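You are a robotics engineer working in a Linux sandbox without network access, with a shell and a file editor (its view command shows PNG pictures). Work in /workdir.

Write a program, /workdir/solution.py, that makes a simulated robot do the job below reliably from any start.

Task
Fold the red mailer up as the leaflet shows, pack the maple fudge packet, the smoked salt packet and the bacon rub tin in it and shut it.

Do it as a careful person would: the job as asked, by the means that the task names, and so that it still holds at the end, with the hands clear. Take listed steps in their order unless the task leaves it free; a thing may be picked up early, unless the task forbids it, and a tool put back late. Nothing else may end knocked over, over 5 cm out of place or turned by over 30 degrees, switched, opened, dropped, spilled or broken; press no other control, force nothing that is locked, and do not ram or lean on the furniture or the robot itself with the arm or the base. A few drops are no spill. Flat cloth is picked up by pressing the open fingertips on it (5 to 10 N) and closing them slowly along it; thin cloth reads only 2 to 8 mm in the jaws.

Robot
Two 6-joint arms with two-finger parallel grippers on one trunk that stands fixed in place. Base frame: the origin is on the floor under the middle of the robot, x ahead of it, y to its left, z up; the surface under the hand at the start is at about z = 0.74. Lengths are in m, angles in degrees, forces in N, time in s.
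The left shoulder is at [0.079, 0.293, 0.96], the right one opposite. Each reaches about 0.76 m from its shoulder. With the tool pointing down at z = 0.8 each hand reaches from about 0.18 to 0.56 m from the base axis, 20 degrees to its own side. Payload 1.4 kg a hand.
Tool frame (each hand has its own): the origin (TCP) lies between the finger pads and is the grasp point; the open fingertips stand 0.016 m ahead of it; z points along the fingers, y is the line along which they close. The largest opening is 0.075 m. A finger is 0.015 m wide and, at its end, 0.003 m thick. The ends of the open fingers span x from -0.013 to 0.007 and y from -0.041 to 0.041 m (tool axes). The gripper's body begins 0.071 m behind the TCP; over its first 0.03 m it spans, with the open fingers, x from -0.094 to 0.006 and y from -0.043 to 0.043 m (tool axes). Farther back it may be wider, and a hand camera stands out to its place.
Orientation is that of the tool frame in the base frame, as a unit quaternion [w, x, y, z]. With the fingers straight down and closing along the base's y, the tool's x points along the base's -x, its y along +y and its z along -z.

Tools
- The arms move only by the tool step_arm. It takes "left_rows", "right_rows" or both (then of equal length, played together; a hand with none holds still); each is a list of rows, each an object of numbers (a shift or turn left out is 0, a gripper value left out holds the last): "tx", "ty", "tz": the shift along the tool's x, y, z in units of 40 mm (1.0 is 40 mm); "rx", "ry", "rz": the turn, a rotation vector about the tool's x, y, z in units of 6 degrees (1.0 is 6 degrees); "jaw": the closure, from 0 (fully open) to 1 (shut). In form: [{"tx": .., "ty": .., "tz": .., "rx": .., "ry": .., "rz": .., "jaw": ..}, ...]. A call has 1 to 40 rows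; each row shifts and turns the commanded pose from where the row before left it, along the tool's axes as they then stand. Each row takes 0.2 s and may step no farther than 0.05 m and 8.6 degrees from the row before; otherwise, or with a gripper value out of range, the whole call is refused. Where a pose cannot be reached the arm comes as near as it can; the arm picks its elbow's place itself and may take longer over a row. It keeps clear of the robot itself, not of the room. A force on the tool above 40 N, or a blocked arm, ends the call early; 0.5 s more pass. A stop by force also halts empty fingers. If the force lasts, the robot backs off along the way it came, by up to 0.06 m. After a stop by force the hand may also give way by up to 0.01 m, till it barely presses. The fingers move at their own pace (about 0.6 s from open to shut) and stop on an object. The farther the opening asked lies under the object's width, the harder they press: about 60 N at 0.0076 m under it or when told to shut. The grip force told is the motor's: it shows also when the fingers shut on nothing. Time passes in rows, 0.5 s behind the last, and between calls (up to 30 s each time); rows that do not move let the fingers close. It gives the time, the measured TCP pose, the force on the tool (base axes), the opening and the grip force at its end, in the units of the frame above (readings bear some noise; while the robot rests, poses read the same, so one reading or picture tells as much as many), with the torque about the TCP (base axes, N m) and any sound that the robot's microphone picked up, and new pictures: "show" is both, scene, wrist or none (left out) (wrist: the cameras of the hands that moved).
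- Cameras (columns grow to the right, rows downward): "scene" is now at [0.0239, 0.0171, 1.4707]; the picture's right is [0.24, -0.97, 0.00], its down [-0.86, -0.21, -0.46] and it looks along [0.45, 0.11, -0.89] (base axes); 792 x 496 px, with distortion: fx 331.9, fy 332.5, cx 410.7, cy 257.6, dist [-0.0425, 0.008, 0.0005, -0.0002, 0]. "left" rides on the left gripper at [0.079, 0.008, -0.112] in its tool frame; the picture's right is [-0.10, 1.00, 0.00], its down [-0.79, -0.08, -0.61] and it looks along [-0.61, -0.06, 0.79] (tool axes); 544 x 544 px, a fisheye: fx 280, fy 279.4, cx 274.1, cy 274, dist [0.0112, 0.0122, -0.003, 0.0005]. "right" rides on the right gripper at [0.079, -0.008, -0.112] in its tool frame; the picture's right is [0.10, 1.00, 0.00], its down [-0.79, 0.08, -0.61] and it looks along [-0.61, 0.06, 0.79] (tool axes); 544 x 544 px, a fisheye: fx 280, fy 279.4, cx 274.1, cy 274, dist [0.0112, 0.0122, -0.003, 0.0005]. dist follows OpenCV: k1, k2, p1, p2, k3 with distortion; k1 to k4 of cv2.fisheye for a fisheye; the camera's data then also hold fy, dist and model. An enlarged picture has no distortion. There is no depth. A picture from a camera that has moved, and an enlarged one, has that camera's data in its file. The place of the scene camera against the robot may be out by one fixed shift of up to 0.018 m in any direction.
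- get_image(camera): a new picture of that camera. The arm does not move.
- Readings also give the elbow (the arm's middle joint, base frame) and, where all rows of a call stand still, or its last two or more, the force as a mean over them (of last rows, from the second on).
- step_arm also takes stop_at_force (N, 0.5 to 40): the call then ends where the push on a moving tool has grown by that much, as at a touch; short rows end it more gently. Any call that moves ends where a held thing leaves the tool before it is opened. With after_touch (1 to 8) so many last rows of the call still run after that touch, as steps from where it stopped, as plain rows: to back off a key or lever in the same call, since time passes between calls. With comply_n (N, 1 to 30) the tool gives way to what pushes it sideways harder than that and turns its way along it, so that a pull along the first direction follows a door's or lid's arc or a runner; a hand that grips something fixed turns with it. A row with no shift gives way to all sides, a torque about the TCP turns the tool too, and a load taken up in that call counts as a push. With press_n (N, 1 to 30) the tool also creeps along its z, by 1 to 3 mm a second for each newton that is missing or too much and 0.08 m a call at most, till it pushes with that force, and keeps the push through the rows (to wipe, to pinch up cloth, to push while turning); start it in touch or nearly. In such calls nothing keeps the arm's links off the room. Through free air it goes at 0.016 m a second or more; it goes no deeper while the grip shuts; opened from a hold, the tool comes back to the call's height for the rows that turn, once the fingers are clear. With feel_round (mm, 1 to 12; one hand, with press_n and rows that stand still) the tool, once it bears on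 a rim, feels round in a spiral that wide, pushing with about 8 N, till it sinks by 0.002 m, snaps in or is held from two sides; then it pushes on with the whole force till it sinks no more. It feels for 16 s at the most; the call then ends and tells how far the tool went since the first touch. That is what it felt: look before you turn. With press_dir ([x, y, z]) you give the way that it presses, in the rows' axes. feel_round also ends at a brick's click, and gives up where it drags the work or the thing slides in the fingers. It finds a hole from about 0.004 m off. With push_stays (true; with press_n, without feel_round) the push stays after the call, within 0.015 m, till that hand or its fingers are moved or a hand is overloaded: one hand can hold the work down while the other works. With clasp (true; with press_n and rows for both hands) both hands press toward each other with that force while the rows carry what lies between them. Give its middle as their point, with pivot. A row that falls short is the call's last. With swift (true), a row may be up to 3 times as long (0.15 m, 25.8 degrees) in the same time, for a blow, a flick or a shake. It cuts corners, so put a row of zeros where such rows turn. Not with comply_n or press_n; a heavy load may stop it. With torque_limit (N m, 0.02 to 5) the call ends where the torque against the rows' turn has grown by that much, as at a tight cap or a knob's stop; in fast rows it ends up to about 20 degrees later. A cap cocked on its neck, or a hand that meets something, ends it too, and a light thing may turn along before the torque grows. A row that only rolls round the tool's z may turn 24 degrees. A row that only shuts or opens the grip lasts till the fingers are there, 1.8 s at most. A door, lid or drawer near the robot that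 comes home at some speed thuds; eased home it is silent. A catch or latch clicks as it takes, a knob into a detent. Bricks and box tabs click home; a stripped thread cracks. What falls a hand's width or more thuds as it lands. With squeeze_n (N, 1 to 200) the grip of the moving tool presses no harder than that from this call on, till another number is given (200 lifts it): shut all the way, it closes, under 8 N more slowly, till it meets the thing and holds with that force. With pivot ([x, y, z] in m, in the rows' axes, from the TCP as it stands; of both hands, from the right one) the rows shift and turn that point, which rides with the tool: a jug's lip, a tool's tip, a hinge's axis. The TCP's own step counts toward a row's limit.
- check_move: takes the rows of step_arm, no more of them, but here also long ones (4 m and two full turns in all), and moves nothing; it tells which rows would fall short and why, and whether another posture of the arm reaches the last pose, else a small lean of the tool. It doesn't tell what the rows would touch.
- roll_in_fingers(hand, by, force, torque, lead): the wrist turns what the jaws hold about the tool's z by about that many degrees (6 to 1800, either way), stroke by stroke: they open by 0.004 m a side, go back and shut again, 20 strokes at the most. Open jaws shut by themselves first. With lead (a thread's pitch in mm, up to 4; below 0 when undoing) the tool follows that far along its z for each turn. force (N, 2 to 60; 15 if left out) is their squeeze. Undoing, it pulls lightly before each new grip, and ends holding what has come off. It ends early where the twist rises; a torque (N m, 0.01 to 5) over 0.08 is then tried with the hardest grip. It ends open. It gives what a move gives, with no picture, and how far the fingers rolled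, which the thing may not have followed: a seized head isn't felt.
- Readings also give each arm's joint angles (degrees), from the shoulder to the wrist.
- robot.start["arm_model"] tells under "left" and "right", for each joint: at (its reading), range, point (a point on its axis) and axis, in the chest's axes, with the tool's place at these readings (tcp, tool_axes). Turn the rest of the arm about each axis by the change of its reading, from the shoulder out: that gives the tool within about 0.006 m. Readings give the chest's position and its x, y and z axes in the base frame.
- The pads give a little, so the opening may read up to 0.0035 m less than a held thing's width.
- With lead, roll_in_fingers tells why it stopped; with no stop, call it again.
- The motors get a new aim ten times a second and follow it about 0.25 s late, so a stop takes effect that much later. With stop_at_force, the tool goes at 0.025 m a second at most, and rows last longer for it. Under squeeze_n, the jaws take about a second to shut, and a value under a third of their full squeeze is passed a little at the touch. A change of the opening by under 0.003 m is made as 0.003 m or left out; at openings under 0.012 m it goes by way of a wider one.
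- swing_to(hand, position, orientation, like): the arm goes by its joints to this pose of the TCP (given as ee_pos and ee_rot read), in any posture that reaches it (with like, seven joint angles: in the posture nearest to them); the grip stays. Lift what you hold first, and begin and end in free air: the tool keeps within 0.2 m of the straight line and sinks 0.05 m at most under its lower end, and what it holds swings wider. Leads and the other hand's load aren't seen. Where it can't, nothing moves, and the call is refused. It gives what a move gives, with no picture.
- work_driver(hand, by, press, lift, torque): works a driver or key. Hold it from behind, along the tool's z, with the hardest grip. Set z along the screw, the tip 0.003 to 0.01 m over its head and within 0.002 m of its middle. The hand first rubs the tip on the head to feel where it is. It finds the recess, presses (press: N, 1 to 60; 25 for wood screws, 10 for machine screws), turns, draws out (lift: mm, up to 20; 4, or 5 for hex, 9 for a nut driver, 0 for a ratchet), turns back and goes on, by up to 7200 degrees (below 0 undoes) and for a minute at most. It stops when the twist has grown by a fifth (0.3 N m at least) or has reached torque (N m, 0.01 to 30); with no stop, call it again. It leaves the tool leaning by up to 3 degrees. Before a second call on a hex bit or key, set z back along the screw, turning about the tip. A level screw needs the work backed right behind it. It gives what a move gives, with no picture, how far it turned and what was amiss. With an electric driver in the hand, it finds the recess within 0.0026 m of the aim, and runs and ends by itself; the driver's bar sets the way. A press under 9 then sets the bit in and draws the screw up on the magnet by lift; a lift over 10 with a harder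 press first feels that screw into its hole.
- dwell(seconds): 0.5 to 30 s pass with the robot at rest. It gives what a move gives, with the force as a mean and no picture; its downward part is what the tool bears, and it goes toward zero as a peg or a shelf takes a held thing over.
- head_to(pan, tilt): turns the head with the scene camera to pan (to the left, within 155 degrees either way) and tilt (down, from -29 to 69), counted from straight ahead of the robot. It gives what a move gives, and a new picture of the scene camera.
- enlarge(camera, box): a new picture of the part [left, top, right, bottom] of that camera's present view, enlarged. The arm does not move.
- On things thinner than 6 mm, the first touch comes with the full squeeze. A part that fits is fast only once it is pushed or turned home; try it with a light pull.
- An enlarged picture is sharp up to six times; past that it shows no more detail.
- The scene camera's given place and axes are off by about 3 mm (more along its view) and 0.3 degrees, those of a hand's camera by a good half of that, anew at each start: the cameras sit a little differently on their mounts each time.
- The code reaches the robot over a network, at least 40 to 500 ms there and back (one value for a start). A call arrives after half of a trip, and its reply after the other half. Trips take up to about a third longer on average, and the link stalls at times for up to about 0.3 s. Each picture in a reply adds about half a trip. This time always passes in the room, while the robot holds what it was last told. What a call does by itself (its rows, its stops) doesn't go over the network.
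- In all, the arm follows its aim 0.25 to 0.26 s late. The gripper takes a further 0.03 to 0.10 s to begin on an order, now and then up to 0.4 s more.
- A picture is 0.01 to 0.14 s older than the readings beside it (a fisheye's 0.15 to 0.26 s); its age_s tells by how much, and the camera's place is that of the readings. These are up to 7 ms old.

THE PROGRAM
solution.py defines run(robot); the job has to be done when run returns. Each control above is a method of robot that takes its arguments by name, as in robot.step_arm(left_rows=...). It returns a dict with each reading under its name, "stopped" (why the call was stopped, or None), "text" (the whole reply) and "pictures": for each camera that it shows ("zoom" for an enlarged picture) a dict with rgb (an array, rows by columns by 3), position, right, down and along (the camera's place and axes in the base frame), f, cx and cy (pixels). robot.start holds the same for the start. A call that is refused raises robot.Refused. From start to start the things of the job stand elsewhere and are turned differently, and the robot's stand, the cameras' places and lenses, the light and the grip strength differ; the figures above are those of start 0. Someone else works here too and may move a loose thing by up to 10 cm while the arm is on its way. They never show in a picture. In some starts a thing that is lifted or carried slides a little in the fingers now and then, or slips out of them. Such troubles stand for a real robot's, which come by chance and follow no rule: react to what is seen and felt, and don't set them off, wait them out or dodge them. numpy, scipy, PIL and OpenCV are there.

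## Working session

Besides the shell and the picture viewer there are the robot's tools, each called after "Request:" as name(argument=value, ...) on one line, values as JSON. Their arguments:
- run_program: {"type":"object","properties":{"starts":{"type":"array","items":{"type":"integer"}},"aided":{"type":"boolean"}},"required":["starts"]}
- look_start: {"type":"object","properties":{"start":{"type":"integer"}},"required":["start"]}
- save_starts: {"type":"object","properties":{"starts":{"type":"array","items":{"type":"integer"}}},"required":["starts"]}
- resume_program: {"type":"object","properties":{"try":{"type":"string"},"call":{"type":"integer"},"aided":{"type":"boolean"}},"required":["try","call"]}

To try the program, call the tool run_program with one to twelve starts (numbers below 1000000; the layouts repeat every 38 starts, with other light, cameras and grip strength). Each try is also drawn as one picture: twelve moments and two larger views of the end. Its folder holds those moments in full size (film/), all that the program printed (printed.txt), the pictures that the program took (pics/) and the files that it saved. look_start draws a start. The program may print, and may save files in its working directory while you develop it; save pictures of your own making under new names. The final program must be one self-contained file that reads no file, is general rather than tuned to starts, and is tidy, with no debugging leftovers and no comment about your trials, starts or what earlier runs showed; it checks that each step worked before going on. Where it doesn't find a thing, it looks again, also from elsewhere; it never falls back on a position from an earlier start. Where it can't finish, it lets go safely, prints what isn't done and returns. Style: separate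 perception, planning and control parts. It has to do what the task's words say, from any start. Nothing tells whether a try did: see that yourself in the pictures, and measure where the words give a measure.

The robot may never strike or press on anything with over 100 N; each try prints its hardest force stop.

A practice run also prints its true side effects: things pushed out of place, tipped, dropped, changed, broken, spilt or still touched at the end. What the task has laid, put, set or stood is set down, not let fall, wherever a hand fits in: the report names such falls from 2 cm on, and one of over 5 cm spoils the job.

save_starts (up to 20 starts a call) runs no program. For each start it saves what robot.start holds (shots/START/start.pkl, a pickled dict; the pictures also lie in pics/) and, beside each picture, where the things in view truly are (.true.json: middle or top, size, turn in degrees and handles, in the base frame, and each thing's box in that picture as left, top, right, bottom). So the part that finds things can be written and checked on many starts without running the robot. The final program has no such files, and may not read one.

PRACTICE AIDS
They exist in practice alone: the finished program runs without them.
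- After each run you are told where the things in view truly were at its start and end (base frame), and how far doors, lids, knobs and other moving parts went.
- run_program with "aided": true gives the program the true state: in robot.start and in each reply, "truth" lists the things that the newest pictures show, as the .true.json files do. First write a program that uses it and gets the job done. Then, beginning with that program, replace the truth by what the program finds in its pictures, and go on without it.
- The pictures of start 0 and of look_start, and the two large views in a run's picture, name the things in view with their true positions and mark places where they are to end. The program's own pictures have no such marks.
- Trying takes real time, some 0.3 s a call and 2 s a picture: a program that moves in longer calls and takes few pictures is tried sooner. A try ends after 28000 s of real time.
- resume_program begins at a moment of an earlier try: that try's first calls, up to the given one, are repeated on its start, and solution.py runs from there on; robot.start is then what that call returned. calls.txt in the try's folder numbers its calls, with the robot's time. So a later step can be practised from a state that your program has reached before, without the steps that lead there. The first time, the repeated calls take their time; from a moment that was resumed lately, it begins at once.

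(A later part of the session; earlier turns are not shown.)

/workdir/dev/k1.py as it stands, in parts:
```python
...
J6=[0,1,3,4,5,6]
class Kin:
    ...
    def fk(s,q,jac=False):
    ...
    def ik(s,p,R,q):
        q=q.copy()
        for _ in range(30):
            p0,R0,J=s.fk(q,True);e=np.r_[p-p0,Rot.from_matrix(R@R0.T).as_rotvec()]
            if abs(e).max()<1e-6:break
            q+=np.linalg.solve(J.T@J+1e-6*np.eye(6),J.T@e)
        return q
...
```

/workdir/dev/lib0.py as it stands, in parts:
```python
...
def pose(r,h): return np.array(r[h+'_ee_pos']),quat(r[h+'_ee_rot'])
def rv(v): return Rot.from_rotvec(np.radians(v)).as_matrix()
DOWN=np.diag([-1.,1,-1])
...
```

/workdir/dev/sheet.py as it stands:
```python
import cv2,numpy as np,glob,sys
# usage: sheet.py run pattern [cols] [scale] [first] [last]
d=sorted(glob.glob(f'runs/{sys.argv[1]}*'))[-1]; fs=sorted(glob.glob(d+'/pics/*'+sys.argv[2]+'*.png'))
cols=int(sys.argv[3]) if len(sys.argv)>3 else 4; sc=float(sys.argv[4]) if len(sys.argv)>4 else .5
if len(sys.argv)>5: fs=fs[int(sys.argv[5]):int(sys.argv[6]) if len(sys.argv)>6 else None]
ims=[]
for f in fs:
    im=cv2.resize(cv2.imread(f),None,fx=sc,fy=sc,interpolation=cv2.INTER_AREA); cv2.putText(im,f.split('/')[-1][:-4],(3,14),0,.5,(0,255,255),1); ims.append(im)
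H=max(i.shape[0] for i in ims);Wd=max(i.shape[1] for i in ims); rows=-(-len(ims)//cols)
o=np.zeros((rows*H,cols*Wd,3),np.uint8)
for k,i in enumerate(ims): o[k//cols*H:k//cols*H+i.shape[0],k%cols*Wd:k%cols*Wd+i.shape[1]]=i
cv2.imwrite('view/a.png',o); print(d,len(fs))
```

```bash
cd /workdir; cat > dev/v1.py <<'E'
import sys; sys.path.insert(0,'dev')
from k1 import *
half=[(0,-108.5),(6,-110.5),(9.5,-115),(10,-119),(95.5,-119),(95.5,-117.3),(122.5,-115.3),(147.5,-101.7),(147.5,-63.5),(143.5,-59.5),(147,-58),(162.5,-58),(162.5,-54),(230.4,-50.8),(230.4,50.8),(162.5,54),(162.5,58),(147,58),(143.5,59.5),(147.5,63.5),(147.5,101.7),(122.5,115.3),(95.5,117.3),(95.5,120),(88,121.5),(97,123),(106,127.5),(115,134),(124,143.5),(133,155.5),(141.3,168),(141.3,203),(88,222),(88,230),(82.7,230),(82.7,263),(81,271.5),(76.3,278.7),(69,283.5),(60.7,285.2),(0,285.2)]
OUT=np.array(half+[(-x,y) for x,y in half[::-1]][1:-1])/1000
def samples(poly,ds=.004):
    P=[];N=[]
    for a,b in zip(poly,np.roll(poly,-1,0)):
        L=np.linalg.norm(b-a)
        if L<.007: continue
        n=max(1,int(L/ds)-1);t=(np.arange(n)+1)/(n+1);P+=list(a+(b-a)*t[:,None]);N+=[np.array([(b-a)[1],-(b-a)[0]])/L]*n
    return np.array(P),np.array(N)
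def project(cam,P,pos,Rc):
    d=(P-pos)@Rc; r=np.hypot(d[:,0],d[:,1])+1e-12
    if cam.get('model')=='fisheye':
        t=np.arctan2(r,d[:,2]);k=cam['dist'];s=t*(1+k[0]*t**2+k[1]*t**4+k[2]*t**6+k[3]*t**8)/r
    else:
        s=1/d[:,2]
        if 'dist' in cam: k=cam['dist'];r2=(r*s)**2;s=s*(1+k[0]*r2+k[1]*r2**2)
    return np.stack([cam['f']*s*d[:,0]+cam['cx'],cam.get('fy',cam['f'])*s*d[:,1]+cam['cy']],1)
def fit(cam,c,Rb,draw=None):
    P2,N2=samples(OUT);pos=np.array(cam['position']);Rc=np.stack([cam['right'],cam['down'],cam['along']],1)
    im=cv2.GaussianBlur(cam['rgb'].astype('f4'),(0,0),.7);red=(im[...,0]-im[...,1])/(im.sum(2)+20);G=im[...,1]
    for reach in(30,24,16,10,6,4,3,3):
        N=np.c_[N2,0*N2[:,0]]@Rb.T;P=np.c_[P2,0*P2[:,0]+.0028]@Rb.T+c
        P[:,2]-=.0028*(((pos-P)*N).sum(1)>0)
        u=project(cam,P,pos,Rc);T=np.cross(N,[0,0,1]);t=project(cam,P+T*1e-4,pos,Rc)-u;n=np.stack([t[:,1],-t[:,0]],1);n/=np.linalg.norm(n,axis=1)[:,None]
        n*=np.sign(((project(cam,P+N*1e-4,pos,Rc)-u)*n).sum(1))[:,None]
        s=np.arange(-reach-3,reach+3.1,.5);X=(u[:,None]+s[None,:,None]*n[:,None]).astype('f4')
        pr=cv2.remap(red,X[...,0],X[...,1],1);pg=cv2.remap(G,X[...,0],X[...,1],1)
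        sc=(pr[:,:-12]>.18)&(pr[:,12:]<.08)&(pg[:,12:]>55);g=(pg[:,7:-5]-pg[:,5:-7])*sc*np.exp(-.5*(s[6:-6]/reach)**2)
        k=g.argmax(1);ok=(g.max(1)>3)&(np.hypot(*(u-272).T)<290)&(u.min(1)>4)&(u.max(1)<540)&(k>0)&(k<g.shape[1]-1)
        i=np.arange(len(k));kk=np.clip(k,1,g.shape[1]-2);a,b_,c_=g[i,kk-1],g[i,kk],g[i,kk+1];off=s[6:-6][k]+.25*(a-c_)/np.minimum(a-2*b_+c_,-1e-6)
        J=np.stack([((project(cam,P,pos+e[:3]*1e-5,Rot.from_rotvec(e[3:]*1e-5).as_matrix()@Rc)-u)*n).sum(1)/1e-5 for e in np.eye(6)],1)[ok];off=off[ok];x=np.zeros(6)
        for it in range(8):
            w=1/(1+((off-J@x)/(reach/(3 if it<3 else 6)))**2);x=np.linalg.solve((J.T*w)@J+np.diag([1e3]*3+[1e2]*3)*reach,(J.T*w)@off)
        pos=pos+x[:3];Rc=Rot.from_rotvec(x[3:]).as_matrix()@Rc
    if draw is not None:
        o=cam['rgb'][...,::-1].copy()
        for p,g in zip(u,ok): cv2.circle(o,tuple(p.round().astype(int).clip(-9,999).tolist()),1,(0,255,0) if g else (255,0,0),-1)
        draw.append(o)
    return pos,Rc,ok.sum(),np.median(abs(off-J@x))
if __name__=='__main__':
  np.set_printoptions(precision=1);dr=[];res={}
  for run in('006_start17','006_start29'):
    st,L=pickle.load(open(f'runs/{run}/log.pkl','rb'));m=st['truth'][0];c=np.array(m['centre'][:2]+[.74]);Rb=rv([0,0,m['yaw']])
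    for h in('left','right'):
        print(run,h)
        for cmd,r in [(0,st)]+L:
            if h in r['pictures']:
                cam=r['pictures'][h];pos,Rc,n,e=fit(cam,c,Rb,dr);R0=np.stack([cam['right'],cam['down'],cam['along']],1);dR=Rc@R0.T;p,R=pose(r,h)
                pt=pos+dR@(p-cam['position']);res.setdefault((run,h),[]).append((r[h+'_joint angles'],p,R,pt,dR@R,n,e))
                if run=='006_start29' or h=='left':print(np.array(r[h+'_joint angles'])[J6].round(),(pt-p)*1000,Rot.from_matrix(dR).as_rotvec(degrees=True),n,round(e,2))
  pickle.dump(res,open('dev/res.pkl','wb'))
  cv2.imwrite('view/a.png',np.vstack([np.hstack(dr[i:i+3]) for i in(1,4)]))
E
python3 dev/v1.py
```

```text
006_start17 left
[15. 12. 89. 79. 91. 14.] [2.  6.4 1.1] [-0.1  1.1  1.8] 285 0.15
[12. 34. 99. 32. 60. 32.] [-0.1  5.3 -0.9] [-0.1  2.2  1. ] 289 0.13
[ 40.  19. 120.  22. 101.  67.] [-0.8  9.5 -3.5] [0.3 1.3 1.1] 245 0.14
[ 35.  16. 114.  34.  87.  87.] [-0.9  8.5 -1.9] [0.6 1.5 1.2] 269 0.21
[ 11.  29. 118.  -2.  65.  49.] [-1.   5.5 -2.5] [-0.6  2.3  1. ] 211 0.15
[ 38.  29. 111.   7.  76.  23.] [ 0.1  9.7 -4.9] [0.6 2.1 1. ] 210 0.11
[ 13.  23. 113.  27.  66.  15.] [ 0.5  6.4 -1.8] [-0.2  2.1  1.4] 290 0.17
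[ 38.  25. 113.  26.  96.   2.] [ 1.2  9.7 -1.8] [0.2 1.3 1.7] 182 0.13
[  5.  25. 105.  48.  54. -28.] [2.6 4.7 0. ] [-0.2  1.9  1.4] 252 0.1
[ 29.  25. 118.  10.  89.  66.] [-0.2  9.6 -3.6] [-0.1  1.6  1.2] 218 0.16
[ 21.  24. 106.  36. 110.  36.] [-1.2  4.6 -0.2] [-0.6  0.9  1.4] 155 0.17
[24. 66. 44. 52. 59. 25.] [ 1.7  9.  -3.3] [0.6 2.4 1.4] 169 0.11
[ 34.  42.  76.  64.  87. -11.] [ 2.9  8.1 -1.4] [0.8 1.3 2. ] 193 0.12
006_start17 right
006_start29 left
[41. 12. 87. 81. 89. 41.] [ 0.8 -5.7  3.9] [-0.6 -2.2  2.7] 281 0.15
[ 31.  27. 123.  -4.  67.  37.] [-1.2 -4.3  5.2] [-1.  -0.5  2.3] 252 0.21
[ 32.  26. 116.  20.  90.  22.] [ 0.8 -4.1  4.4] [-1.3 -1.7  3. ] 254 0.24
[ 37.  31.  95.  35.  90. -36.] [-3.  -4.9  3. ] [-1.6 -1.7  2.9] 238 0.12
[28. 67. 43. 57. 68. 53.] [-3.1 -3.7 -0. ] [ 0.1 -0.8  2.2] 120 0.12
[ 34.  24. 108.  32. 107.  25.] [-0.4 -4.8  4.2] [-1.8 -2.6  2.7] 198 0.2
[29. 37. 81. 54. 86. 62.] [ 0.1 -3.9  1.7] [-0.3 -2.2  2.4] 210 0.27
[ 22.  62.  46.  83.  98. -19.] [-0.4 -6.3 -2.1] [-0.4 -3.6  2.3] 224 0.16
[  0.  28. 122.  29.  49.  12.] [ 1.3  1.2 -0.7] [ 0.8 -0.4  1.7] 289 0.15
[38. 40. 76. 60. 92. 23.] [-0.1 -5.7  1.3] [-1.  -2.2  2.6] 282 0.18
[ 11.  34.  91.  39.  71. -61.] [-2.  -2.9  3.6] [-0.7 -1.3  2.5] 268 0.19
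[ 26.  46.  79.  48. 106.   4.] [ 0.4 -4.3  2.1] [-1.2 -3.   2.5] 140 0.11
[ 31.  16. 121.  30.  84. -46.] [-0.5 -3.2  4.2] [-1.1 -1.7  2.8] 235 0.17
[ 28.  49.  65.  68. 103.  17.] [ 0.  -7.2  0.5] [-0.9 -3.1  2.2] 177 0.14
[ 14.  23. 117.  20.  74. -41.] [-0.3 -2.8  4.2] [-0.9 -1.3  2.4] 278 0.17
006_start29 right
[31. 16. 82. 83. 90. 30.] [ 1.  -2.3  3.1] [-0.1  1.8 -2.6] 306 0.17
[ 1. 47. 79. 56. 63. 33.] [ 2.3 -2.4  5. ] [ 0.7  2.8 -2.5] 218 0.17
[ 23.  50.  72.  50.  85. -16.] [-2.8 -5.3 -0.9] [ 0.5  2.  -2.7] 169 0.11
[ 32.  45.  78.  55.  97. -16.] [-1.8 -6.4 -1.7] [ 0.2  1.4 -2.8] 209 0.16
[ 42.  67.  27.  65.  94. -34.] [ -0.4 -10.4  -6. ] [ 0.6  2.  -2.3] 148 0.16
[ 26.  27. 114.  18.  62.  -8.] [-2.8 -6.  -0.9] [ 0.1  2.9 -1.6] 207 0.15
[21. 45. 79. 41. 57. 12.] [-1.9 -4.7  1.8] [ 0.1  2.8 -1.8] 191 0.15
[ 13.  38.  96.  41.  58. -33.] [-2.6 -3.3  1.1] [ 0.4  2.8 -2.2] 248 0.11
[ 26.  52.  58.  77.  92. -44.] [-0.4 -5.4  1. ] [-0.   1.2 -3.1] 223 0.19
[ 16.  39.  84.  61.  73. -15.] [-2.  -2.8  2.5] [-0.1  2.  -2.4] 223 0.21
[17. 64. 45. 73. 89. -4.] [ 0.1 -1.2  1.6] [ 0.4  2.1 -2.6] 153 0.18
[22. 48. 70. 62. 71. 35.] [ 1.4 -4.3  2.3] [-0.5  2.5 -2.6] 232 0.25
[ 21.  27. 117.  18.  50.   6.] [-1.7 -5.3  1.2] [-0.   3.2 -1.7] 230 0.12
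[11. 53. 62. 59. 77.  2.] [-1.7 -0.5  1.6] [ 0.8  2.2 -2.3] 187 0.18
```

View /workdir/view/a.png

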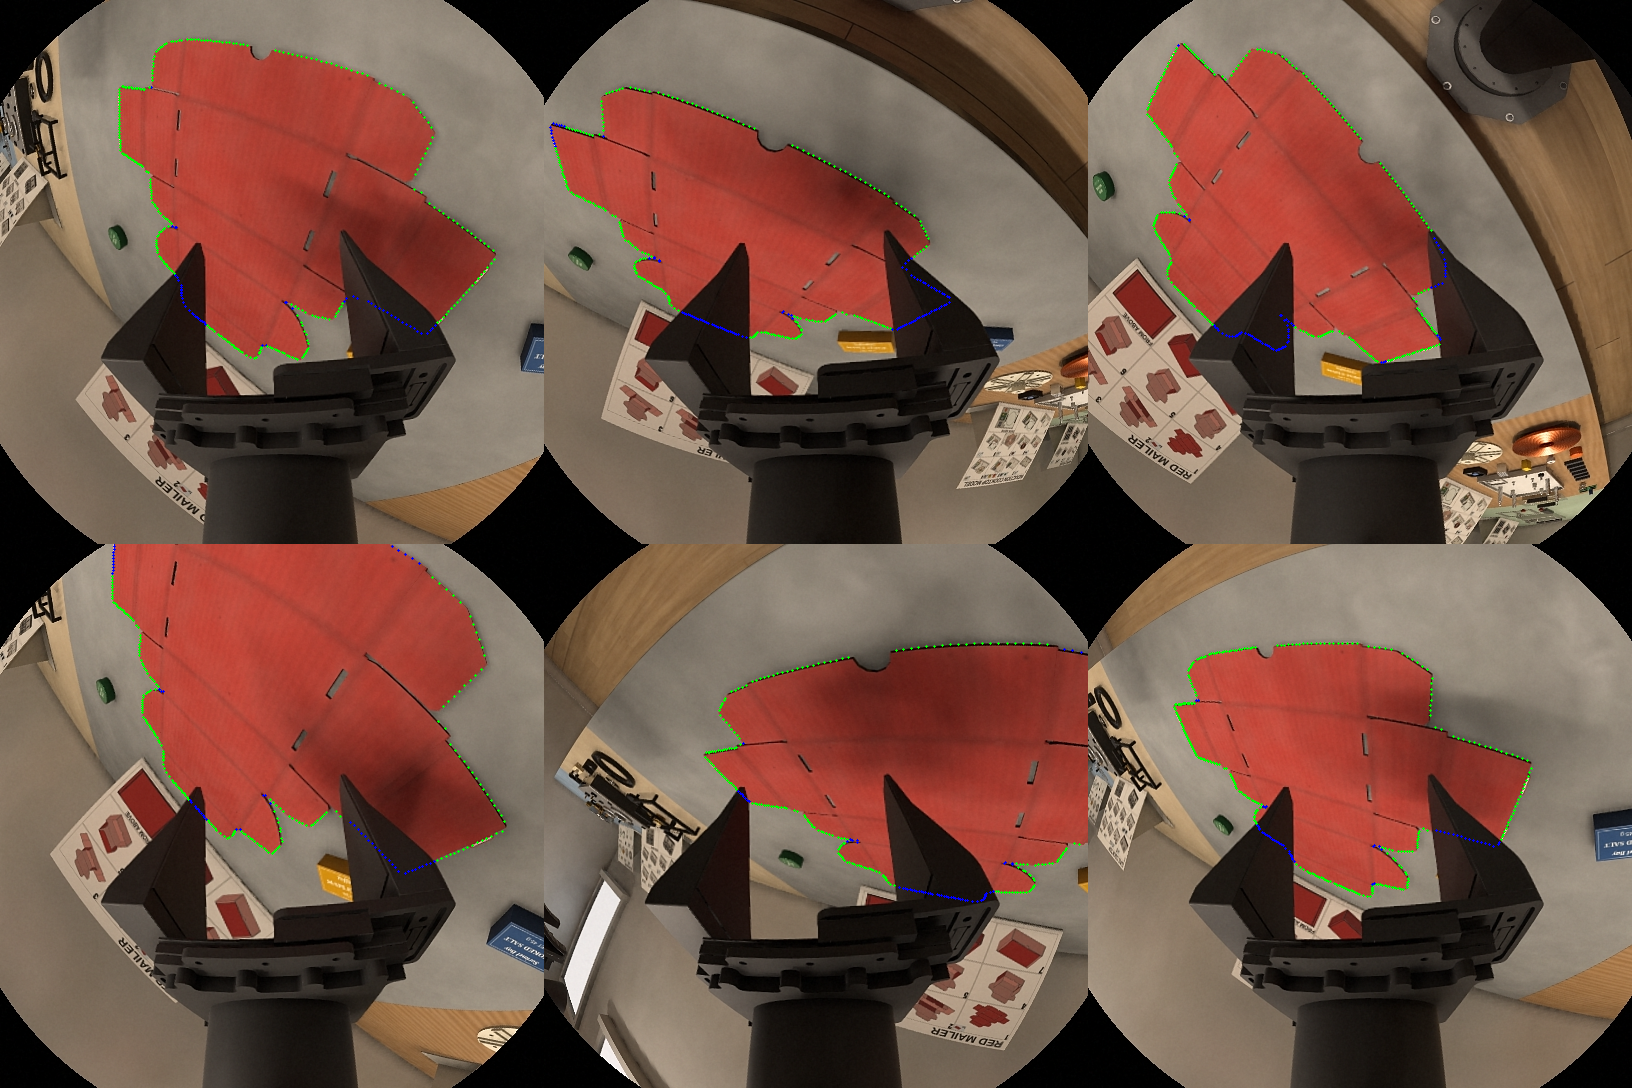

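```bash
cd /workdir; cat > dev/v2.py <<'E'
import sys; sys.path.insert(0,'dev')
from k1 import *
np.set_printoptions(precision=2)
res=pickle.load(open('dev/res.pkl','rb'))
def sk(v): return np.array([[0,-v[2],v[1]],[v[2],0,-v[0]],[-v[1],v[0],0]])
for (run,h),D in res.items():
    st,L=pickle.load(open(f'runs/{run}/log.pkl','rb'));K=Kin(st['arm_model'][h],np.array(st['chest position']))
    for model in('off','off+cam','off+cam+base','off+cam+base+flex','off+cam+base+gain','off+cam+base+link'):
        A=[];y=[]
        for q,p,R,pt,Rt,n,e in D:
            q=np.radians(q)[J6];_,_,J=K.fk(q,True);cols=[J*np.radians(1.5)]
            if 'cam' in model: cols+=[np.vstack([R,0*R])*.002,np.vstack([0*R,R])*.003]
            if 'base' in model: cols+=[np.vstack([np.eye(3),0*R])*.002,np.vstack([-sk(p-[.45,0,.74]),np.eye(3)])*.005]
            if 'flex' in model:
                Jc=J[:3]+np.cross(J[3:].T,R@[-.04,0,-.12]).T; cols+=[J*(Jc[2]*np.array([0,3,3,10,10,10]))*.01]
            if 'gain' in model: cols+=[J*(q-K.q0)*.01]
            if 'link' in model:
                for i in range(1,5):
                    Ri=np.eye(3)
                    for j in range(i): Ri=Ri@Rot.from_rotvec(K.ax[j]*(q[j]-K.q0[j])).as_matrix()
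                    cols+=[np.vstack([Ri,0*Ri])*.002]
            w=np.array([1000]*3+[57.3/.2]*3)
            A.append(np.hstack(cols)*w[:,None]);y.append(np.r_[pt-p,Rot.from_matrix(Rt@R.T).as_rotvec()]*w)
        A=np.array(A);y=np.array(y);loo=[]
        for i in range(len(y)):
            a=np.vstack(np.delete(A,i,0));b=np.delete(y,i,0).ravel();x=np.linalg.solve(a.T@a+np.eye(a.shape[1])*.5,a.T@b);loo.append(y[i]-A[i]@x)
        print(run,h,model.ljust(20),np.sqrt(np.mean(np.square(loo),0))*[1,1,1,.2,.2,.2],x[:6]*1.5,x[18:24] if 'flex' in model else '')
E
python3 dev/v2.py
```

```text
006_start17 left off                  [2.51 2.04 1.01 0.27 0.37 0.26] [-1.12  0.55 -0.39  1.33 -0.5   0.5 ] 
006_start17 left off+cam              [1.46 2.24 1.18 0.24 0.26 0.24] [-0.62  0.59 -0.25  1.01 -0.36  0.97] 
006_start17 left off+cam+base         [0.63 1.39 0.61 0.16 0.16 0.2 ] [-0.56  0.44  0.41  0.69 -0.67  1.72] 
006_start17 left off+cam+base+flex    [0.71 1.36 0.69 0.15 0.13 0.2 ] [-0.59 -0.11  0.25  0.8  -0.59  1.63] [ 0.   -0.52 -0.45 -0.96 -0.9  -0.11]
006_start17 left off+cam+base+gain    [0.85 1.33 0.73 0.15 0.18 0.17] [-0.55  0.27  0.25  0.82 -0.66  1.7 ] 
006_start17 left off+cam+base+link    [0.66 1.46 0.63 0.17 0.16 0.2 ] [-0.64  0.57  0.29  0.71 -0.63  1.66] 
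006_start17 right off                  [ 4.25  5.56 11.52  0.91  1.5   0.32] [ 1.15 -1.93  3.66 -5.51  1.4  -1.33] 
006_start17 right off+cam              [ 4.2   5.7  11.28  1.08  1.52  0.34] [ 1.22 -1.45  3.8  -5.94  0.65 -1.29] 
006_start17 right off+cam+base         [3.58 2.87 9.97 1.   1.37 0.39] [ 0.6   1.36 -0.17 -5.57  1.73 -3.24] 
006_start17 right off+cam+base+flex    [ 3.4   2.98 10.21  1.    1.45  0.38] [ 0.82 -3.6   2.34 -4.56  2.5  -2.95] [ 0.   -4.78  3.87 -0.    0.75 -0.34]
006_start17 right off+cam+base+gain    [ 3.63  3.31 10.01  1.04  1.59  0.42] [ 0.89 -3.08  2.57 -4.86  2.94 -2.8 ] 
006_start17 right off+cam+base+link    [ 3.91  3.37 10.48  1.01  1.38  0.43] [ 0.14  0.72 -0.53 -4.18  1.93 -3.46] 
006_start29 left off                  [2.37 1.73 2.75 0.32 0.23 0.19] [ 0.62 -1.52  1.98 -2.63  0.82  3.16] 
006_start29 left off+cam              [2.49 1.61 2.23 0.24 0.23 0.23] [ 0.69 -0.76  1.43 -2.56  0.62  3.17] 
006_start29 left off+cam+base         [1.15 1.27 1.21 0.23 0.2  0.2 ] [ 0.74  0.61 -0.43 -2.05  0.71  3.05] 
006_start29 left off+cam+base+flex    [1.1  1.23 1.07 0.19 0.23 0.21] [ 0.72 -0.   -0.68 -1.97  0.76  2.98] [ 0.   -0.67 -0.74 -1.1  -1.13 -0.47]
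006_start29 left off+cam+base+gain    [0.94 1.17 1.31 0.23 0.26 0.15] [ 0.48  0.58 -0.81 -1.85  0.55  2.9 ] 
006_start29 left off+cam+base+link    [0.79 1.34 1.26 0.24 0.18 0.2 ] [ 0.74  0.91 -1.11 -1.8   0.66  3.09] 
006_start29 right off                  [2.24 2.06 1.38 0.22 0.24 0.23] [-0.93  0.68 -1.03  1.9  -0.84  1.76] 
006_start29 right off+cam              [2.06 2.23 1.43 0.26 0.22 0.21] [-0.9   1.02 -0.9   1.3  -1.04  1.8 ] 
006_start29 right off+cam+base         [0.95 1.56 1.28 0.16 0.2  0.2 ] [-0.83  0.17  0.41  0.83 -1.19  2.36] 
006_start29 right off+cam+base+flex    [0.95 1.55 1.33 0.16 0.21 0.2 ] [-0.84 -0.07  0.43  0.85 -1.18  2.34] [ 0.   -0.23 -0.07 -0.45 -0.47 -0.48]
006_start29 right off+cam+base+gain    [1.12 1.43 1.15 0.13 0.23 0.24] [-0.95  0.26 -0.02  1.15 -1.35  2.27] 
006_start29 right off+cam+base+link    [0.78 1.45 1.08 0.17 0.2  0.19] [-0.84  0.36  0.19  0.79 -1.24  2.35] 
```

```bash
cd /workdir; cat > dev/k4.py <<'E'
import sys; sys.path.insert(0,'dev')
from k1 import *
from scipy.optimize import least_squares
np.set_printoptions(precision=2)
for run in('006_start17','006_start29'):
    st,L=pickle.load(open(f'runs/{run}/log.pkl','rb'))
    for h in('left','right'):
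        K=Kin(st['arm_model'][h],np.array(st['chest position']));p0,R0=pose(st,h)
        D=[];prev=None;pm=None
        for cmd,r in L:
            q=np.radians(r[h+'_joint angles'])[J6];p,R=pose(r,h)
            qm=K.ik(p,R,q);qc=K.ik(*cmd[h],q)
            if prev is not None and 1e-4<abs(qc-prev).max()<.15: D.append((cmd[h],qm,np.degrees(qm-pm),K.fk(qm,True)[2]))
            prev=qc;pm=qm
        def f(x,full=False):
            dR=rv(x[3:6]);o=[]
            for (p,R),qm,mv,J in D:
                e=np.degrees(K.ik(p0+x[:3]/1000+dR@(p-p0),dR@R,qm)-qm);g=abs(J[2]);d=x[6:12].copy();d[1]+=x[12]*(g[1]-.4)
                o.append((e-d*np.sign(mv))*(abs(mv)>.2))
            return np.array(o) if full else np.r_[np.ravel(o),x[:6]*.01]
        x=least_squares(f,np.zeros(13),loss='soft_l1',f_scale=.2).x;e=f(x,True)
        print(run,h,'start rot',Rot.from_matrix(R0@DOWN.T).as_rotvec(degrees=True),'F',st[h+'_contact_force'],'\n  off',x[:6],'d',x[6:],'res',np.sqrt((e**2).sum(0)/(e!=0).sum(0)))
E
python3 dev/k4.py
```

```text
006_start17 left start rot [ 0.46 -0.8  -0.34] F [-0.3, -0.2, -1.0] 
  off [ 0.22 -0.47 -0.59  0.25  0.08  0.  ] d [0.28 1.45 0.87 0.81 0.81 0.69 1.82] res [0.13 0.25 0.18 0.28 0.17 0.11]
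006_start17 right start rot [0.69 0.34 0.69] F [0.3, -1.0, 0.5] 
  off [-1.46  0.04 -0.7  -0.3  -0.01 -0.06] d [0.47 1.38 1.   0.92 0.73 0.87 0.74] res [0.12 1.11 0.26 0.57 0.24 0.14]
006_start29 left start rot [-0.92  0.34 -0.57] F [0.5, -0.4, -0.8] 
  off [-0.31  0.01 -1.69  0.26  0.28 -0.27] d [0.44 1.45 0.92 0.68 0.82 0.8  4.35] res [0.18 0.09 0.43 0.32 0.02 0.17]
006_start29 right start rot [-0.11 -0.23  1.15] F [-0.9, 0.1, -0.2] 
  off [-0.43 -0.61 -1.34 -0.31  0.16 -0.02] d [0.3  1.88 1.08 0.85 0.76 0.81 1.38] res [0.11 0.18 0.61 0.24 0.1  0.19]
```

```bash
cd /workdir; mkdir -p dev/src; cat > dev/src/00_head.py <<'E'
import numpy as np
import cv2
from scipy.spatial.transform import Rotation

HANDS = ("left", "right")
TABLE_Z = 0.74
UP = np.array([0.0, 0.0, 1.0])


class Failure(Exception):
    """A step of the job could not be done."""


# ======================================================================================
# Geometry
# ======================================================================================

def unit(v):
    v = np.asarray(v, float)
    return v / np.linalg.norm(v)


def cross(a, b):
    return a[..., [1, 2, 0]] * b[..., [2, 0, 1]] - a[..., [2, 0, 1]] * b[..., [1, 2, 0]]


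def skew(v):
    return np.array([[0.0, -v[2], v[1]], [v[2], 0.0, -v[0]], [-v[1], v[0], 0.0]])


def rot_exp(w):
    """Rotation matrix of a rotation vector in radians."""
    angle = float(np.sqrt(w[0] * w[0] + w[1] * w[1] + w[2] * w[2]))
    if angle < 1e-12:
        return np.eye(3)
    k = skew(np.asarray(w) / angle)
    return np.eye(3) + np.sin(angle) * k + (1 - np.cos(angle)) * (k @ k)


def rot_log(R):
    """Rotation vector in radians of a rotation matrix."""
    v = np.array([R[2, 1] - R[1, 2], R[0, 2] - R[2, 0], R[1, 0] - R[0, 1]]) / 2
    sine, cosine = np.linalg.norm(v), (np.trace(R) - 1) / 2
    if cosine < -0.99:
        return Rotation.from_matrix(R).as_rotvec()
    return v if sine < 1e-9 else v * np.arctan2(sine, cosine) / sine


def turn(axis, degrees):
    return rot_exp(unit(axis) * np.radians(degrees))


def wrap(degrees):
    return (degrees + 180.0) % 360.0 - 180.0


class Pose:
    """A rigid frame: origin p and axes R."""

    def __init__(self, p=(0, 0, 0), R=None):
        self.p = np.asarray(p, float)
        self.R = np.eye(3) if R is None else R

    def __matmul__(self, other):
        return Pose(self.p + self.R @ other.p, self.R @ other.R)

    def __call__(self, points):
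        return np.asarray(points, float) @ self.R.T + self.p

    def inverse(self):
        return Pose(-self.R.T @ self.p, self.R.T)

    def shifted(self, shift):
        return Pose(self.p + shift, self.R)

    def nudged(self, twist):
        """Shifted by twist[:3] and turned about its own origin by twist[3:]."""
        return Pose(self.p + twist[:3], rot_exp(twist[3:]) @ self.R)

    def twist_to(self, other):
        return np.r_[other.p - self.p, rot_log(other.R @ self.R.T)]


class Chain:
    """Kinematics of one arm as its motors read it."""

    JOINTS = [0, 1, 3, 4, 5, 6]

    def __init__(self, model, chest):
        self.q0 = np.radians(model["at"])[self.JOINTS]
        self.limits = np.radians(model["range"])[self.JOINTS]
        self.points = chest(np.array(model["point"])[self.JOINTS])
        self.axes = np.array([chest.R @ unit(model["axis"][i]) for i in self.JOINTS])
        axes = Rotation.from_matrix(np.array(model["tool_axes"]).T).as_matrix()
        self.tool = chest @ Pose(model["tcp"], axes)
        self._k = np.array([skew(a) for a in self.axes])
        self._kk = self._k @ self._k

    def forward(self, q):
        """The tool's pose and the Jacobian of its origin."""
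        d = (q - self.q0)[:, None, None]
        turns = np.eye(3) + np.sin(d) * self._k + (1 - np.cos(d)) * self._kk
        R, t = np.eye(3), np.zeros(3)
        axes, points = np.empty((6, 3)), np.empty((6, 3))
        for i in range(6):
            axes[i], points[i] = R @ self.axes[i], R @ self.points[i] + t
            R = R @ turns[i]
            t = points[i] - R @ self.points[i]
        tool = Pose(t, R) @ self.tool
        return tool, np.vstack([cross(axes, tool.p - points).T, axes.T])

    def inverse(self, goal, q, forward=None, margin=0.0):
        """Joints nearest to the goal from the guess q, and the miss in metres."""
        forward = forward or self.forward
        weight = np.array([1, 1, 1, 0.1, 0.1, 0.1])
        low, high = self.limits[:, 0] + margin, self.limits[:, 1] - margin
        q = np.clip(q, low, high)
        for _ in range(40):
            tool, J = forward(q)
            error, J = tool.twist_to(goal) * weight, J * weight[:, None]
            slope = J.T @ error
            J = J * ~((q <= low) & (slope < 0) | (q >= high) & (slope > 0))
            step = np.linalg.solve(J.T @ J + 1e-5 * np.eye(6), J.T @ error)
            size = np.abs(step).max()
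            if size < 2e-5:
                break
            q = np.clip(q + step * min(1.0, 0.4 / size), low, high)
        return q, float(np.linalg.norm(error))

E
cat > dev/ctl0.py <<'E'
import time,pickle,sys
np.set_printoptions(precision=1,suppress=True,linewidth=200)
KP=np.array([80,80,80,10,10,10.])
BAND=np.radians([.35,1.5,.95,.8,.8,.8])
SIG=np.r_[[np.radians(1.8)]*6,[.002]*3,[.003]*3,[.002]*3,[.005]*3]
def read_pose(r,h):
    w,x,y,z=r[h+'_ee_rot']; return Pose(r[h+'_ee_pos'],Rotation.from_quat([x,y,z,w]).as_matrix())
class Arm:
    def __init__(s,h,st):
        s.h=h; s.chain=Chain(st['arm_model'][h],Pose(st['chest position'],np.array(st['chest axes']).T)); s.aim=read_pose(st,h); s.read(st)
        s.goal=s.q.copy(); s.way=np.zeros(6); s.band=np.array([BAND,-BAND]); s.x=np.zeros(18); s.H=np.diag(1/SIG**2); s.g=np.zeros(18); s.force=np.zeros(3); s.qa=s.q.copy()
    def read(s,r):
        s.q=s.chain.inverse(read_pose(r,s.h),np.radians(r[s.h+'_joint angles'])[Chain.JOINTS])[0]
    def basis(s,T,J):
        Z=np.zeros((3,3));I=np.eye(3)
        return np.hstack([J,np.vstack([T.R,Z]),np.vstack([Z,T.R]),np.vstack([I,Z]),np.vstack([-skew(T.p-[.45,0,.74]),I])])
    def fwd(s,q):
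        T,J=s.chain.forward(q); return T.nudged(s.basis(T,J)@s.x),J
    def pose(s): return s.fwd(s.q)[0]
    def observe(s,tw):
        T,J=s.chain.forward(s.q);A=s.basis(T,J);W=np.array([1/.001]*3+[1/.003]*3)**2
        s.H+=(A.T*W)@A;s.g+=(A.T*W)@tw;s.x=np.linalg.solve(s.H,s.g)
    def rows(s,path):
        out=[]
        for T,F,comp in path:
            q,miss=s.chain.inverse(T,s.goal,s.fwd,.03)
            if miss>.002: print('miss',s.h,miss,np.degrees(q))
            dq=q-s.goal;s.goal=q;s.way=np.clip(s.way+dq/np.radians(.15),-1,1) if comp else s.way*0
            qa=q+np.where(s.way>0,s.band[0],-s.band[1])*s.way+s.chain.forward(q)[1][:3].T@F/KP
            out+=s.aim_at(qa);s.force=F
        return out
    def aim_at(s,qa):
        s.qa=qa;A=s.chain.forward(qa)[0];d=s.aim.inverse()@A;w=np.degrees(rot_log(d.R));n=int(max(np.linalg.norm(d.p)/.049,np.linalg.norm(w)/8.5))+1;o=[]
        for i in range(n):
            t=rot_exp(np.radians(w)*i/n).T@d.p/n/.04;o.append(dict(zip(('tx','ty','tz','rx','ry','rz'),map(float,np.r_[t,w/n/6]))))
        s.aim=A;return o
class Bot:
    def __init__(s,robot):
        s.robot=robot;s.r=robot.start;s.A={h:Arm(h,s.r) for h in HANDS};s.cam={k:v for k,v in s.r['pictures']['scene'].items() if k!='rgb'};s.th={};s.note(s.r);s.box();s.log=[]
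    def note(s,r):
        for t in r.get('truth',[]): s.th[t['name'].replace('red mailer ','')]=t
    def box(s):
        m=s.th['red mailer'];s.B=Pose(m['centre'][:2]+[.74],turn(UP,m['yaw']))
    def P(s,xyz,R,y=0.,x=-.003,z=.016): return s.B@Pose(np.array(xyz)/1000-R@[x,y,z],R)
    def cal(s,h,cam):
        pos,Rc,n,e=fit(cam,s.B.p,s.B.R);a=s.A[h];T=a.chain.forward(a.q)[0];dR=Rc@np.stack([cam['right'],cam['down'],cam['along']],1).T
        tw=np.r_[pos+dR@(T.p-cam['position'])-T.p,rot_log(dR)];print('cal',h,n,round(e,2),(a.pose().p-T.p)*1000,tw[:3]*1000)
        if n>80 and e<.4: a.observe(tw)
    def send(s,rows,wait=0,jaw={},**kw):
        n=max(map(len,rows.values()))+wait
        for h in rows:
            rows[h]=rows[h]+[{}]*(n-len(rows[h]))
            if h in jaw: rows[h][0]=dict(rows[h][0],jaw=jaw[h])
        for i in range(0,n,40):
            s.r=s.robot.step_arm(**{h+'_rows':rows[h][i:i+40] for h in rows},**kw);s.note(s.r)
            for a in s.A.values(): a.read(s.r)
            if 'sound' in s.r['text'] or 'heard' in s.r['text']: print([l for l in s.r['text'].split('\n') if 'sound' in l or 'heard' in l])
            if s.r['stopped']:
                print('STOP',s.r['stopped'])
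                for h in rows: a=s.A[h];a.aim=read_pose(s.r,h);a.goal=a.q.copy()
                break
        s.log.append(({h:(a.qa,a.q) for h,a in s.A.items()},{k:v for k,v in s.r.items() if k!='pictures'}))
    def go(s,step=.03,ang=6,wait=0,jaw={},tag='',comp=True,learn=False,y=0,**kw):
        rows={}
        for h in HANDS:
            if h in kw:
                wp=kw.pop(h);wp=wp if isinstance(wp,list) else [wp];a=s.A[h];T=a.fwd(a.goal)[0];F=a.force;path=[]
                for w in wp:
                    T1,F1=w if isinstance(w,tuple) else (w,np.zeros(3));F1=s.B.R@np.array(F1,float);tw=T.twist_to(T1)
                    n=max(1,int(np.ceil(max(np.linalg.norm(tw[:3])/step,np.degrees(np.linalg.norm(tw[3:]))/ang,np.linalg.norm(F1-F)/3))))
                    path+=[(T.nudged(tw*(i+1)/n),F+(F1-F)*(i+1)/n,comp) for i in range(n)];T,F=T1,F1
                rows[h]=a.rows(path)
        s.send(rows,wait,jaw,**kw)
        for h in rows:
            a=s.A[h]
            if learn:
                for i in range(6):
                    if abs(a.way[i])==1:
                        k=int(a.way[i]<0);e=a.qa[i]-a.q[i];a.band[k,i]+=.5*(np.clip(e*a.way[i],.3*BAND[i],2*BAND[i])*a.way[i]-a.band[k,i])
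            if tag: s.tell(h,tag,y)
    def tell(s,h,tag,y=0):
        a=s.A[h];Bi=s.B.inverse();t=[-.003,y,.016]
        print(tag,h,s.r['clock'],'tip',(Bi@a.pose())(t)*1000,'goal',(Bi@a.fwd(a.goal)[0])(t)*1000,'dq',np.degrees(a.goal-a.q),'F',Bi.R@s.r[h+'_contact_force'],'w',s.r[h+'_width'],'q',np.degrees(a.q).round())
    def look(s,xyz,half=60,tag=''):
        cam=s.cam;d=s.B(np.array(xyz)/1000)-cam['position'];z=d@cam['along'];u=cam['f']*(d@cam['right'])/z+cam['cx'];v=cam['f']*(d@cam['down'])/z+cam['cy']
        z=s.robot.enlarge(camera='scene',box=[int(u-half*1.6),int(v-half),int(u+half*1.6),int(v+half)]);s.note(z);m=s.th['red mailer']
        print('  ',tag,{t['name'][11:]:t['now'] for t in z.get('truth',[]) if abs(t.get('now',0))>.5},m['centre'],m['yaw'],m['tilt'])
    def save(s,n):
        r=s.robot;s.robot=None;pickle.dump(s,open(n+'.pkl','wb'));s.robot=r
def ori(z,x):
    z=unit(z);x=unit(np.array(x,float)-z*(z@x));return np.stack([x,np.cross(z,x),z],1)
def lean(ax,ay,x=(0,-1,0)):
    return ori([np.tan(np.radians(ax)),np.tan(np.radians(ay)),-1],x)
E
python3 - <<'E'
s=open('/workdir/dev/v1.py').read()
s=s[s.index('half='):s.index("if __name__")].replace('Rot.','Rotation.')
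open('/workdir/dev/fit0.py','w').write(s)
E
cat > dev/mk0.sh <<'E'
cd /workdir; cat dev/src/00_head.py dev/fit0.py dev/ctl0.py - > solution.py; python3 -m py_compile solution.py
E
sh dev/mk0.sh <<'E'
def run(robot):
    b=Bot(robot);P=b.P
    for h in HANDS: b.cal(h,robot.start['pictures'][h])
    RL=lean(20,0);RR=lean(-25,0);y=-.039
    b.go(left=P((-60,0,70),RL),right=P((255,0,50),RR,y),jaw={'left':1},wait=2,tag='above',learn=True,show='wrist')
    for h in HANDS: b.cal(h,b.r['pictures'][h])
    b.go(left=P((-30,0,12),RL),right=P((238,0,8),RR,y),wait=2,step=.01,tag='near',learn=True,show='wrist',y=y)
    for h in HANDS: b.cal(h,b.r['pictures'][h])
    b.go(left=(P((-30,0,3),RL),(0,0,-15)),step=.004,wait=1,tag='hold')
    b.go(right=(P((236,0,0),RR,y),(0,0,-4)),step=.003,wait=1,tag='table',y=y);b.look((200,0,0),40)
    b.go(right=(P((230,0,0),RR,y),(-4,0,-2)),step=.003,wait=1,tag='push',y=y);b.look((200,0,0),40)
    for a in(1,3,7,14,25,45,70,90,110):
        a=np.radians(a);d=np.array([np.cos(a),0,np.sin(a)])
        b.go(right=(P(d*(132 if a<.3 else 120)+[98,0,0],RR,y),-d*(4 if a<.3 else 0)),step=.004 if a<.3 else .01,wait=1,tag='lift',y=y);b.look((150,0,30),60)
    b.go(right=P((130,0,180),RR,y),wait=1,tag='off');b.look((150,0,30),60)
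    robot.dwell(seconds=10);b.look((150,0,30),60);b.save('s')
E
```

```text
(no output)
```

Request:
run_program(starts=[17], aided=true)

```text
start 17: the program crashed; ended at 39 s after 29 calls; force stops 0; side effects: gift box is still touched; picture: runs/007_start17/film.png
truly, at the start (base frame, m): red mailer middle [0.456, 0.002, 0.741], turned -93.0 degrees; maple fudge packet middle [0.568, 0.217, 0.749], turned 133.0 degrees; red mailer inside top [0.46, 0.002, 0.743], turned -93.0 degrees; smoked salt packet middle [0.448, 0.338, 0.749], turned -59.0 degrees; bacon rub tin middle [0.681, -0.278, 0.749], turned 152.0 degrees; red mailer right front ear middle [0.364, -0.114, 0.741], turned to -0.0 degrees (shut 90.0, open 0.0); red mailer left front ear middle [0.375, 0.126, 0.741], turned to -0.0 degrees (shut 90.0, open 0.0); red mailer left inner wall middle [0.465, 0.201, 0.741], turned to 0.0 degrees (shut 90.0, open 0.0); red mailer left wall top middle [0.464, 0.167, 0.741], turned to 0.0 degrees (shut 90.0, open 0.0); red mailer front wall middle [0.369, 0.006, 0.741], turned to 0.0 degrees (shut 90.0, open 0.0); red mailer right outer wall middle [0.45, -0.128, 0.741], turned to -0.0 degrees (shut 90.0, open 0.0); red mailer right wall top middle [0.449, -0.163, 0.741], turned to 0.0 degrees (shut 90.0, open 0.0); red mailer left outer wall middle [0.462, 0.132, 0.741], turned to -0.0 degrees (shut 90.0, open 0.0); red mailer right inner wall middle [0.447, -0.197, 0.741], turned to 0.0 degrees (shut 90.0, open 0.0); red mailer right back ear middle [0.537, -0.122, 0.741], turned to 0.0 degrees (shut 90.0, open 0.0); red mailer left back ear middle [0.548, 0.118, 0.741], turned to 0.0 degrees (shut 90.0, open 0.0)
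truly, at the end (base frame, m): red mailer middle [0.456, 0.002, 0.741], turned -93.0 degrees; maple fudge packet middle [0.568, 0.217, 0.749], turned 133.0 degrees; red mailer inside top [0.46, 0.002, 0.743], turned -93.0 degrees; smoked salt packet middle [0.448, 0.338, 0.749], turned -59.0 degrees; bacon rub tin middle [0.681, -0.278, 0.749], turned 152.0 degrees; red mailer front wall middle [0.369, 0.006, 0.741], turned to 0.0 degrees (shut 90.0, open 0.0); red mailer left outer wall middle [0.462, 0.132, 0.741], turned to 0.0 degrees (shut 90.0, open 0.0); red mailer back wall middle [0.544, -0.002, 0.741], turned to 0.0 degrees (shut 90.0, open 0.0); red mailer left front ear middle [0.375, 0.126, 0.742], turned to 0.0 degrees (shut 90.0, open 0.0); red mailer left back ear middle [0.548, 0.118, 0.742], turned to 0.0 degrees (shut 90.0, open 0.0); red mailer left wall top middle [0.464, 0.167, 0.742], turned to -0.0 degrees (shut 90.0, open 0.0); red mailer left inner wall middle [0.465, 0.201, 0.742], turned to -0.0 degrees (shut 90.0, open 0.0); red mailer right outer wall middle [0.45, -0.128, 0.742], turned to 0.0 degrees (shut 90.0, open 0.0); red mailer right front ear middle [0.364, -0.114, 0.742], turned to 0.0 degrees (shut 90.0, open 0.0); red mailer right back ear middle [0.537, -0.122, 0.742], turned to 0.0 degrees (shut 90.0, open 0.0); red mailer lid middle [0.631, -0.006, 0.742], turned to -0.0 degrees (shut 90.0, open 0.0)
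truly, parts that move: red mailer right front ear turns from 90 (shut) to 0 (open) degrees: -0 at the start, -0 to -0 on the way, 0 at the end; red mailer left front ear turns from 90 (shut) to 0 (open) degrees: -0 at the start, -0 to -0 on the way, 0 at the end; red mailer left inner wall turns from 90 (shut) to 0 (open) degrees: 0 at the start, 0 to 0 on the way, -0 at the end; red mailer left wall top turns from 90 (shut) to 0 (open) degrees: 0 at the start, 0 to 0 on the way, -0 at the end; red mailer front wall turns from 90 (shut) to 0 (open) degrees: 0 at the start, 0 to 0 on the way, 0 at the end; red mailer right outer wall turns from 90 (shut) to 0 (open) degrees: -0 at the start, -0 to 3.6 on the way, 0 at the end; red mailer right wall top turns from 90 (shut) to 0 (open) degrees: 0 at the start, 0 to 2.6 on the way, 0.5 at the end; red mailer left outer wall turns from 90 (shut) to 0 (open) degrees: -0 at the start, -0 to -0 on the way, 0 at the end
.]
    {'right outer wall': 1.4} [0.456, 0.002, 0.741] -93.0 0
lift right 14.5 tip [228.3  -0.1  13.8] goal [229.    0.   16.1] dq [-0.1 -0.3  0.   0.3 -0.1 -0.2] F [ 3.5 -0.8 -4. ] w 0.0749 q [ 4. 49. 84. 48. 64. 10.]
    {'right inner wall': 2.3, 'right wall top': 2.6, 'right outer wall': 3.6} [0.456, 0.002, 0.741] -93.0 0
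lift right 16.4 tip [210.9  -2.2  29.1] goal [226.1   0.   31.9] dq [-1.  -0.7 -0.1  0.9  2.6 -0.5] F [ 1.4 -0.7 -4.2] w 0.0749 q [ 5. 48. 83. 50. 62. 10.]
    {'right inner wall': 0.7} [0.456, 0.002, 0.741] -93.0 0
lift right 17.9 tip [205.5  -0.8  49.6] goal [206.8   0.   50.7] dq [ 0.  -0.3  0.1 -0.   0.6  0.1] F [ 1.5 -0.2 -3.8] w 0.0749 q [ 6. 46. 82. 53. 64. 13.]
    {'right inner wall': 0.7} [0.456, 0.002, 0.741] -93.0 0
lift right 20.0 tip [183.9  -1.3  82.9] goal [182.9   0.   84.9] dq [ 0.2  0.  -0.5  0.3  0.1 -0.1] F [ 1.6  0.8 -3.6] w 0.0749 q [ 9. 43. 78. 58. 65. 16.]
    {'right inner wall': 0.7} [0.456, 0.002, 0.741] -93.0 0
lift right 22.1 tip [139.5  -0.2 110.6] goal [139.    0.  112.8] dq [-0.  -0.2 -0.2  0.2 -0.2 -0.1] F [  3.6 -10.5  -1.9] w 0.0749 q [15. 44. 71. 62. 65. 22.]
    {'right inner wall': 0.7} [0.456, 0.002, 0.741] -93.0 0
lift right 24.0 tip [ 98.2  -1.1 120. ] goal [ 98.   0. 120.] dq [-0.   0.3 -0.5  0.2  0.   0.1] F [  4.1 -10.3  -1.4] w 0.0749 q [20. 46. 65. 64. 66. 27.]
    {} [0.456, 0.002, 0.741] -93.0 0
lift right 26.0 tip [ 57.9  -2.2 113.2] goal [ 57.    0.  112.8] dq [-0.1  0.2 -0.2 -0.4 -0.3  0. ] F [  6.4 -11.   -2.2] w 0.0749 q [24. 50. 58. 64. 67. 32.]
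    {} [0.456, 0.002, 0.741] -93.0 0
off right 27.7 tip [ 93.5   1.8 197. ] goal [ 94.7  -0.  196.5] dq [-0.1 -0.1  0.3  0.2 -0.1 -0.1] F [-1.2  5.2 -1. ] w 0.0749 q [16. 43. 56. 77. 65. 23.]
    {} [0.456, 0.002, 0.741] -93.0 0
    {} [0.456, 0.002, 0.741] -93.0 0
Traceback (most recent call last):
  File "solution.py", line 277, in run
    robot.dwell(seconds=10);b.look((150,0,30),60);b.save('s')
                                                  ~~~~~~^^^^^
  File "solution.py", line 257, in save
    r=s.robot;s.robot=None;pickle.dump(s,open(n+'.pkl','wb'));s.robot=r
                           ~~~~~~~~~~~^^^^^^^^^^^^^^^^^^^^^^^
_pickle.PicklingError: Can't pickle <class '<run_path>.Bot'>: import of module '<run_path>' failed
```

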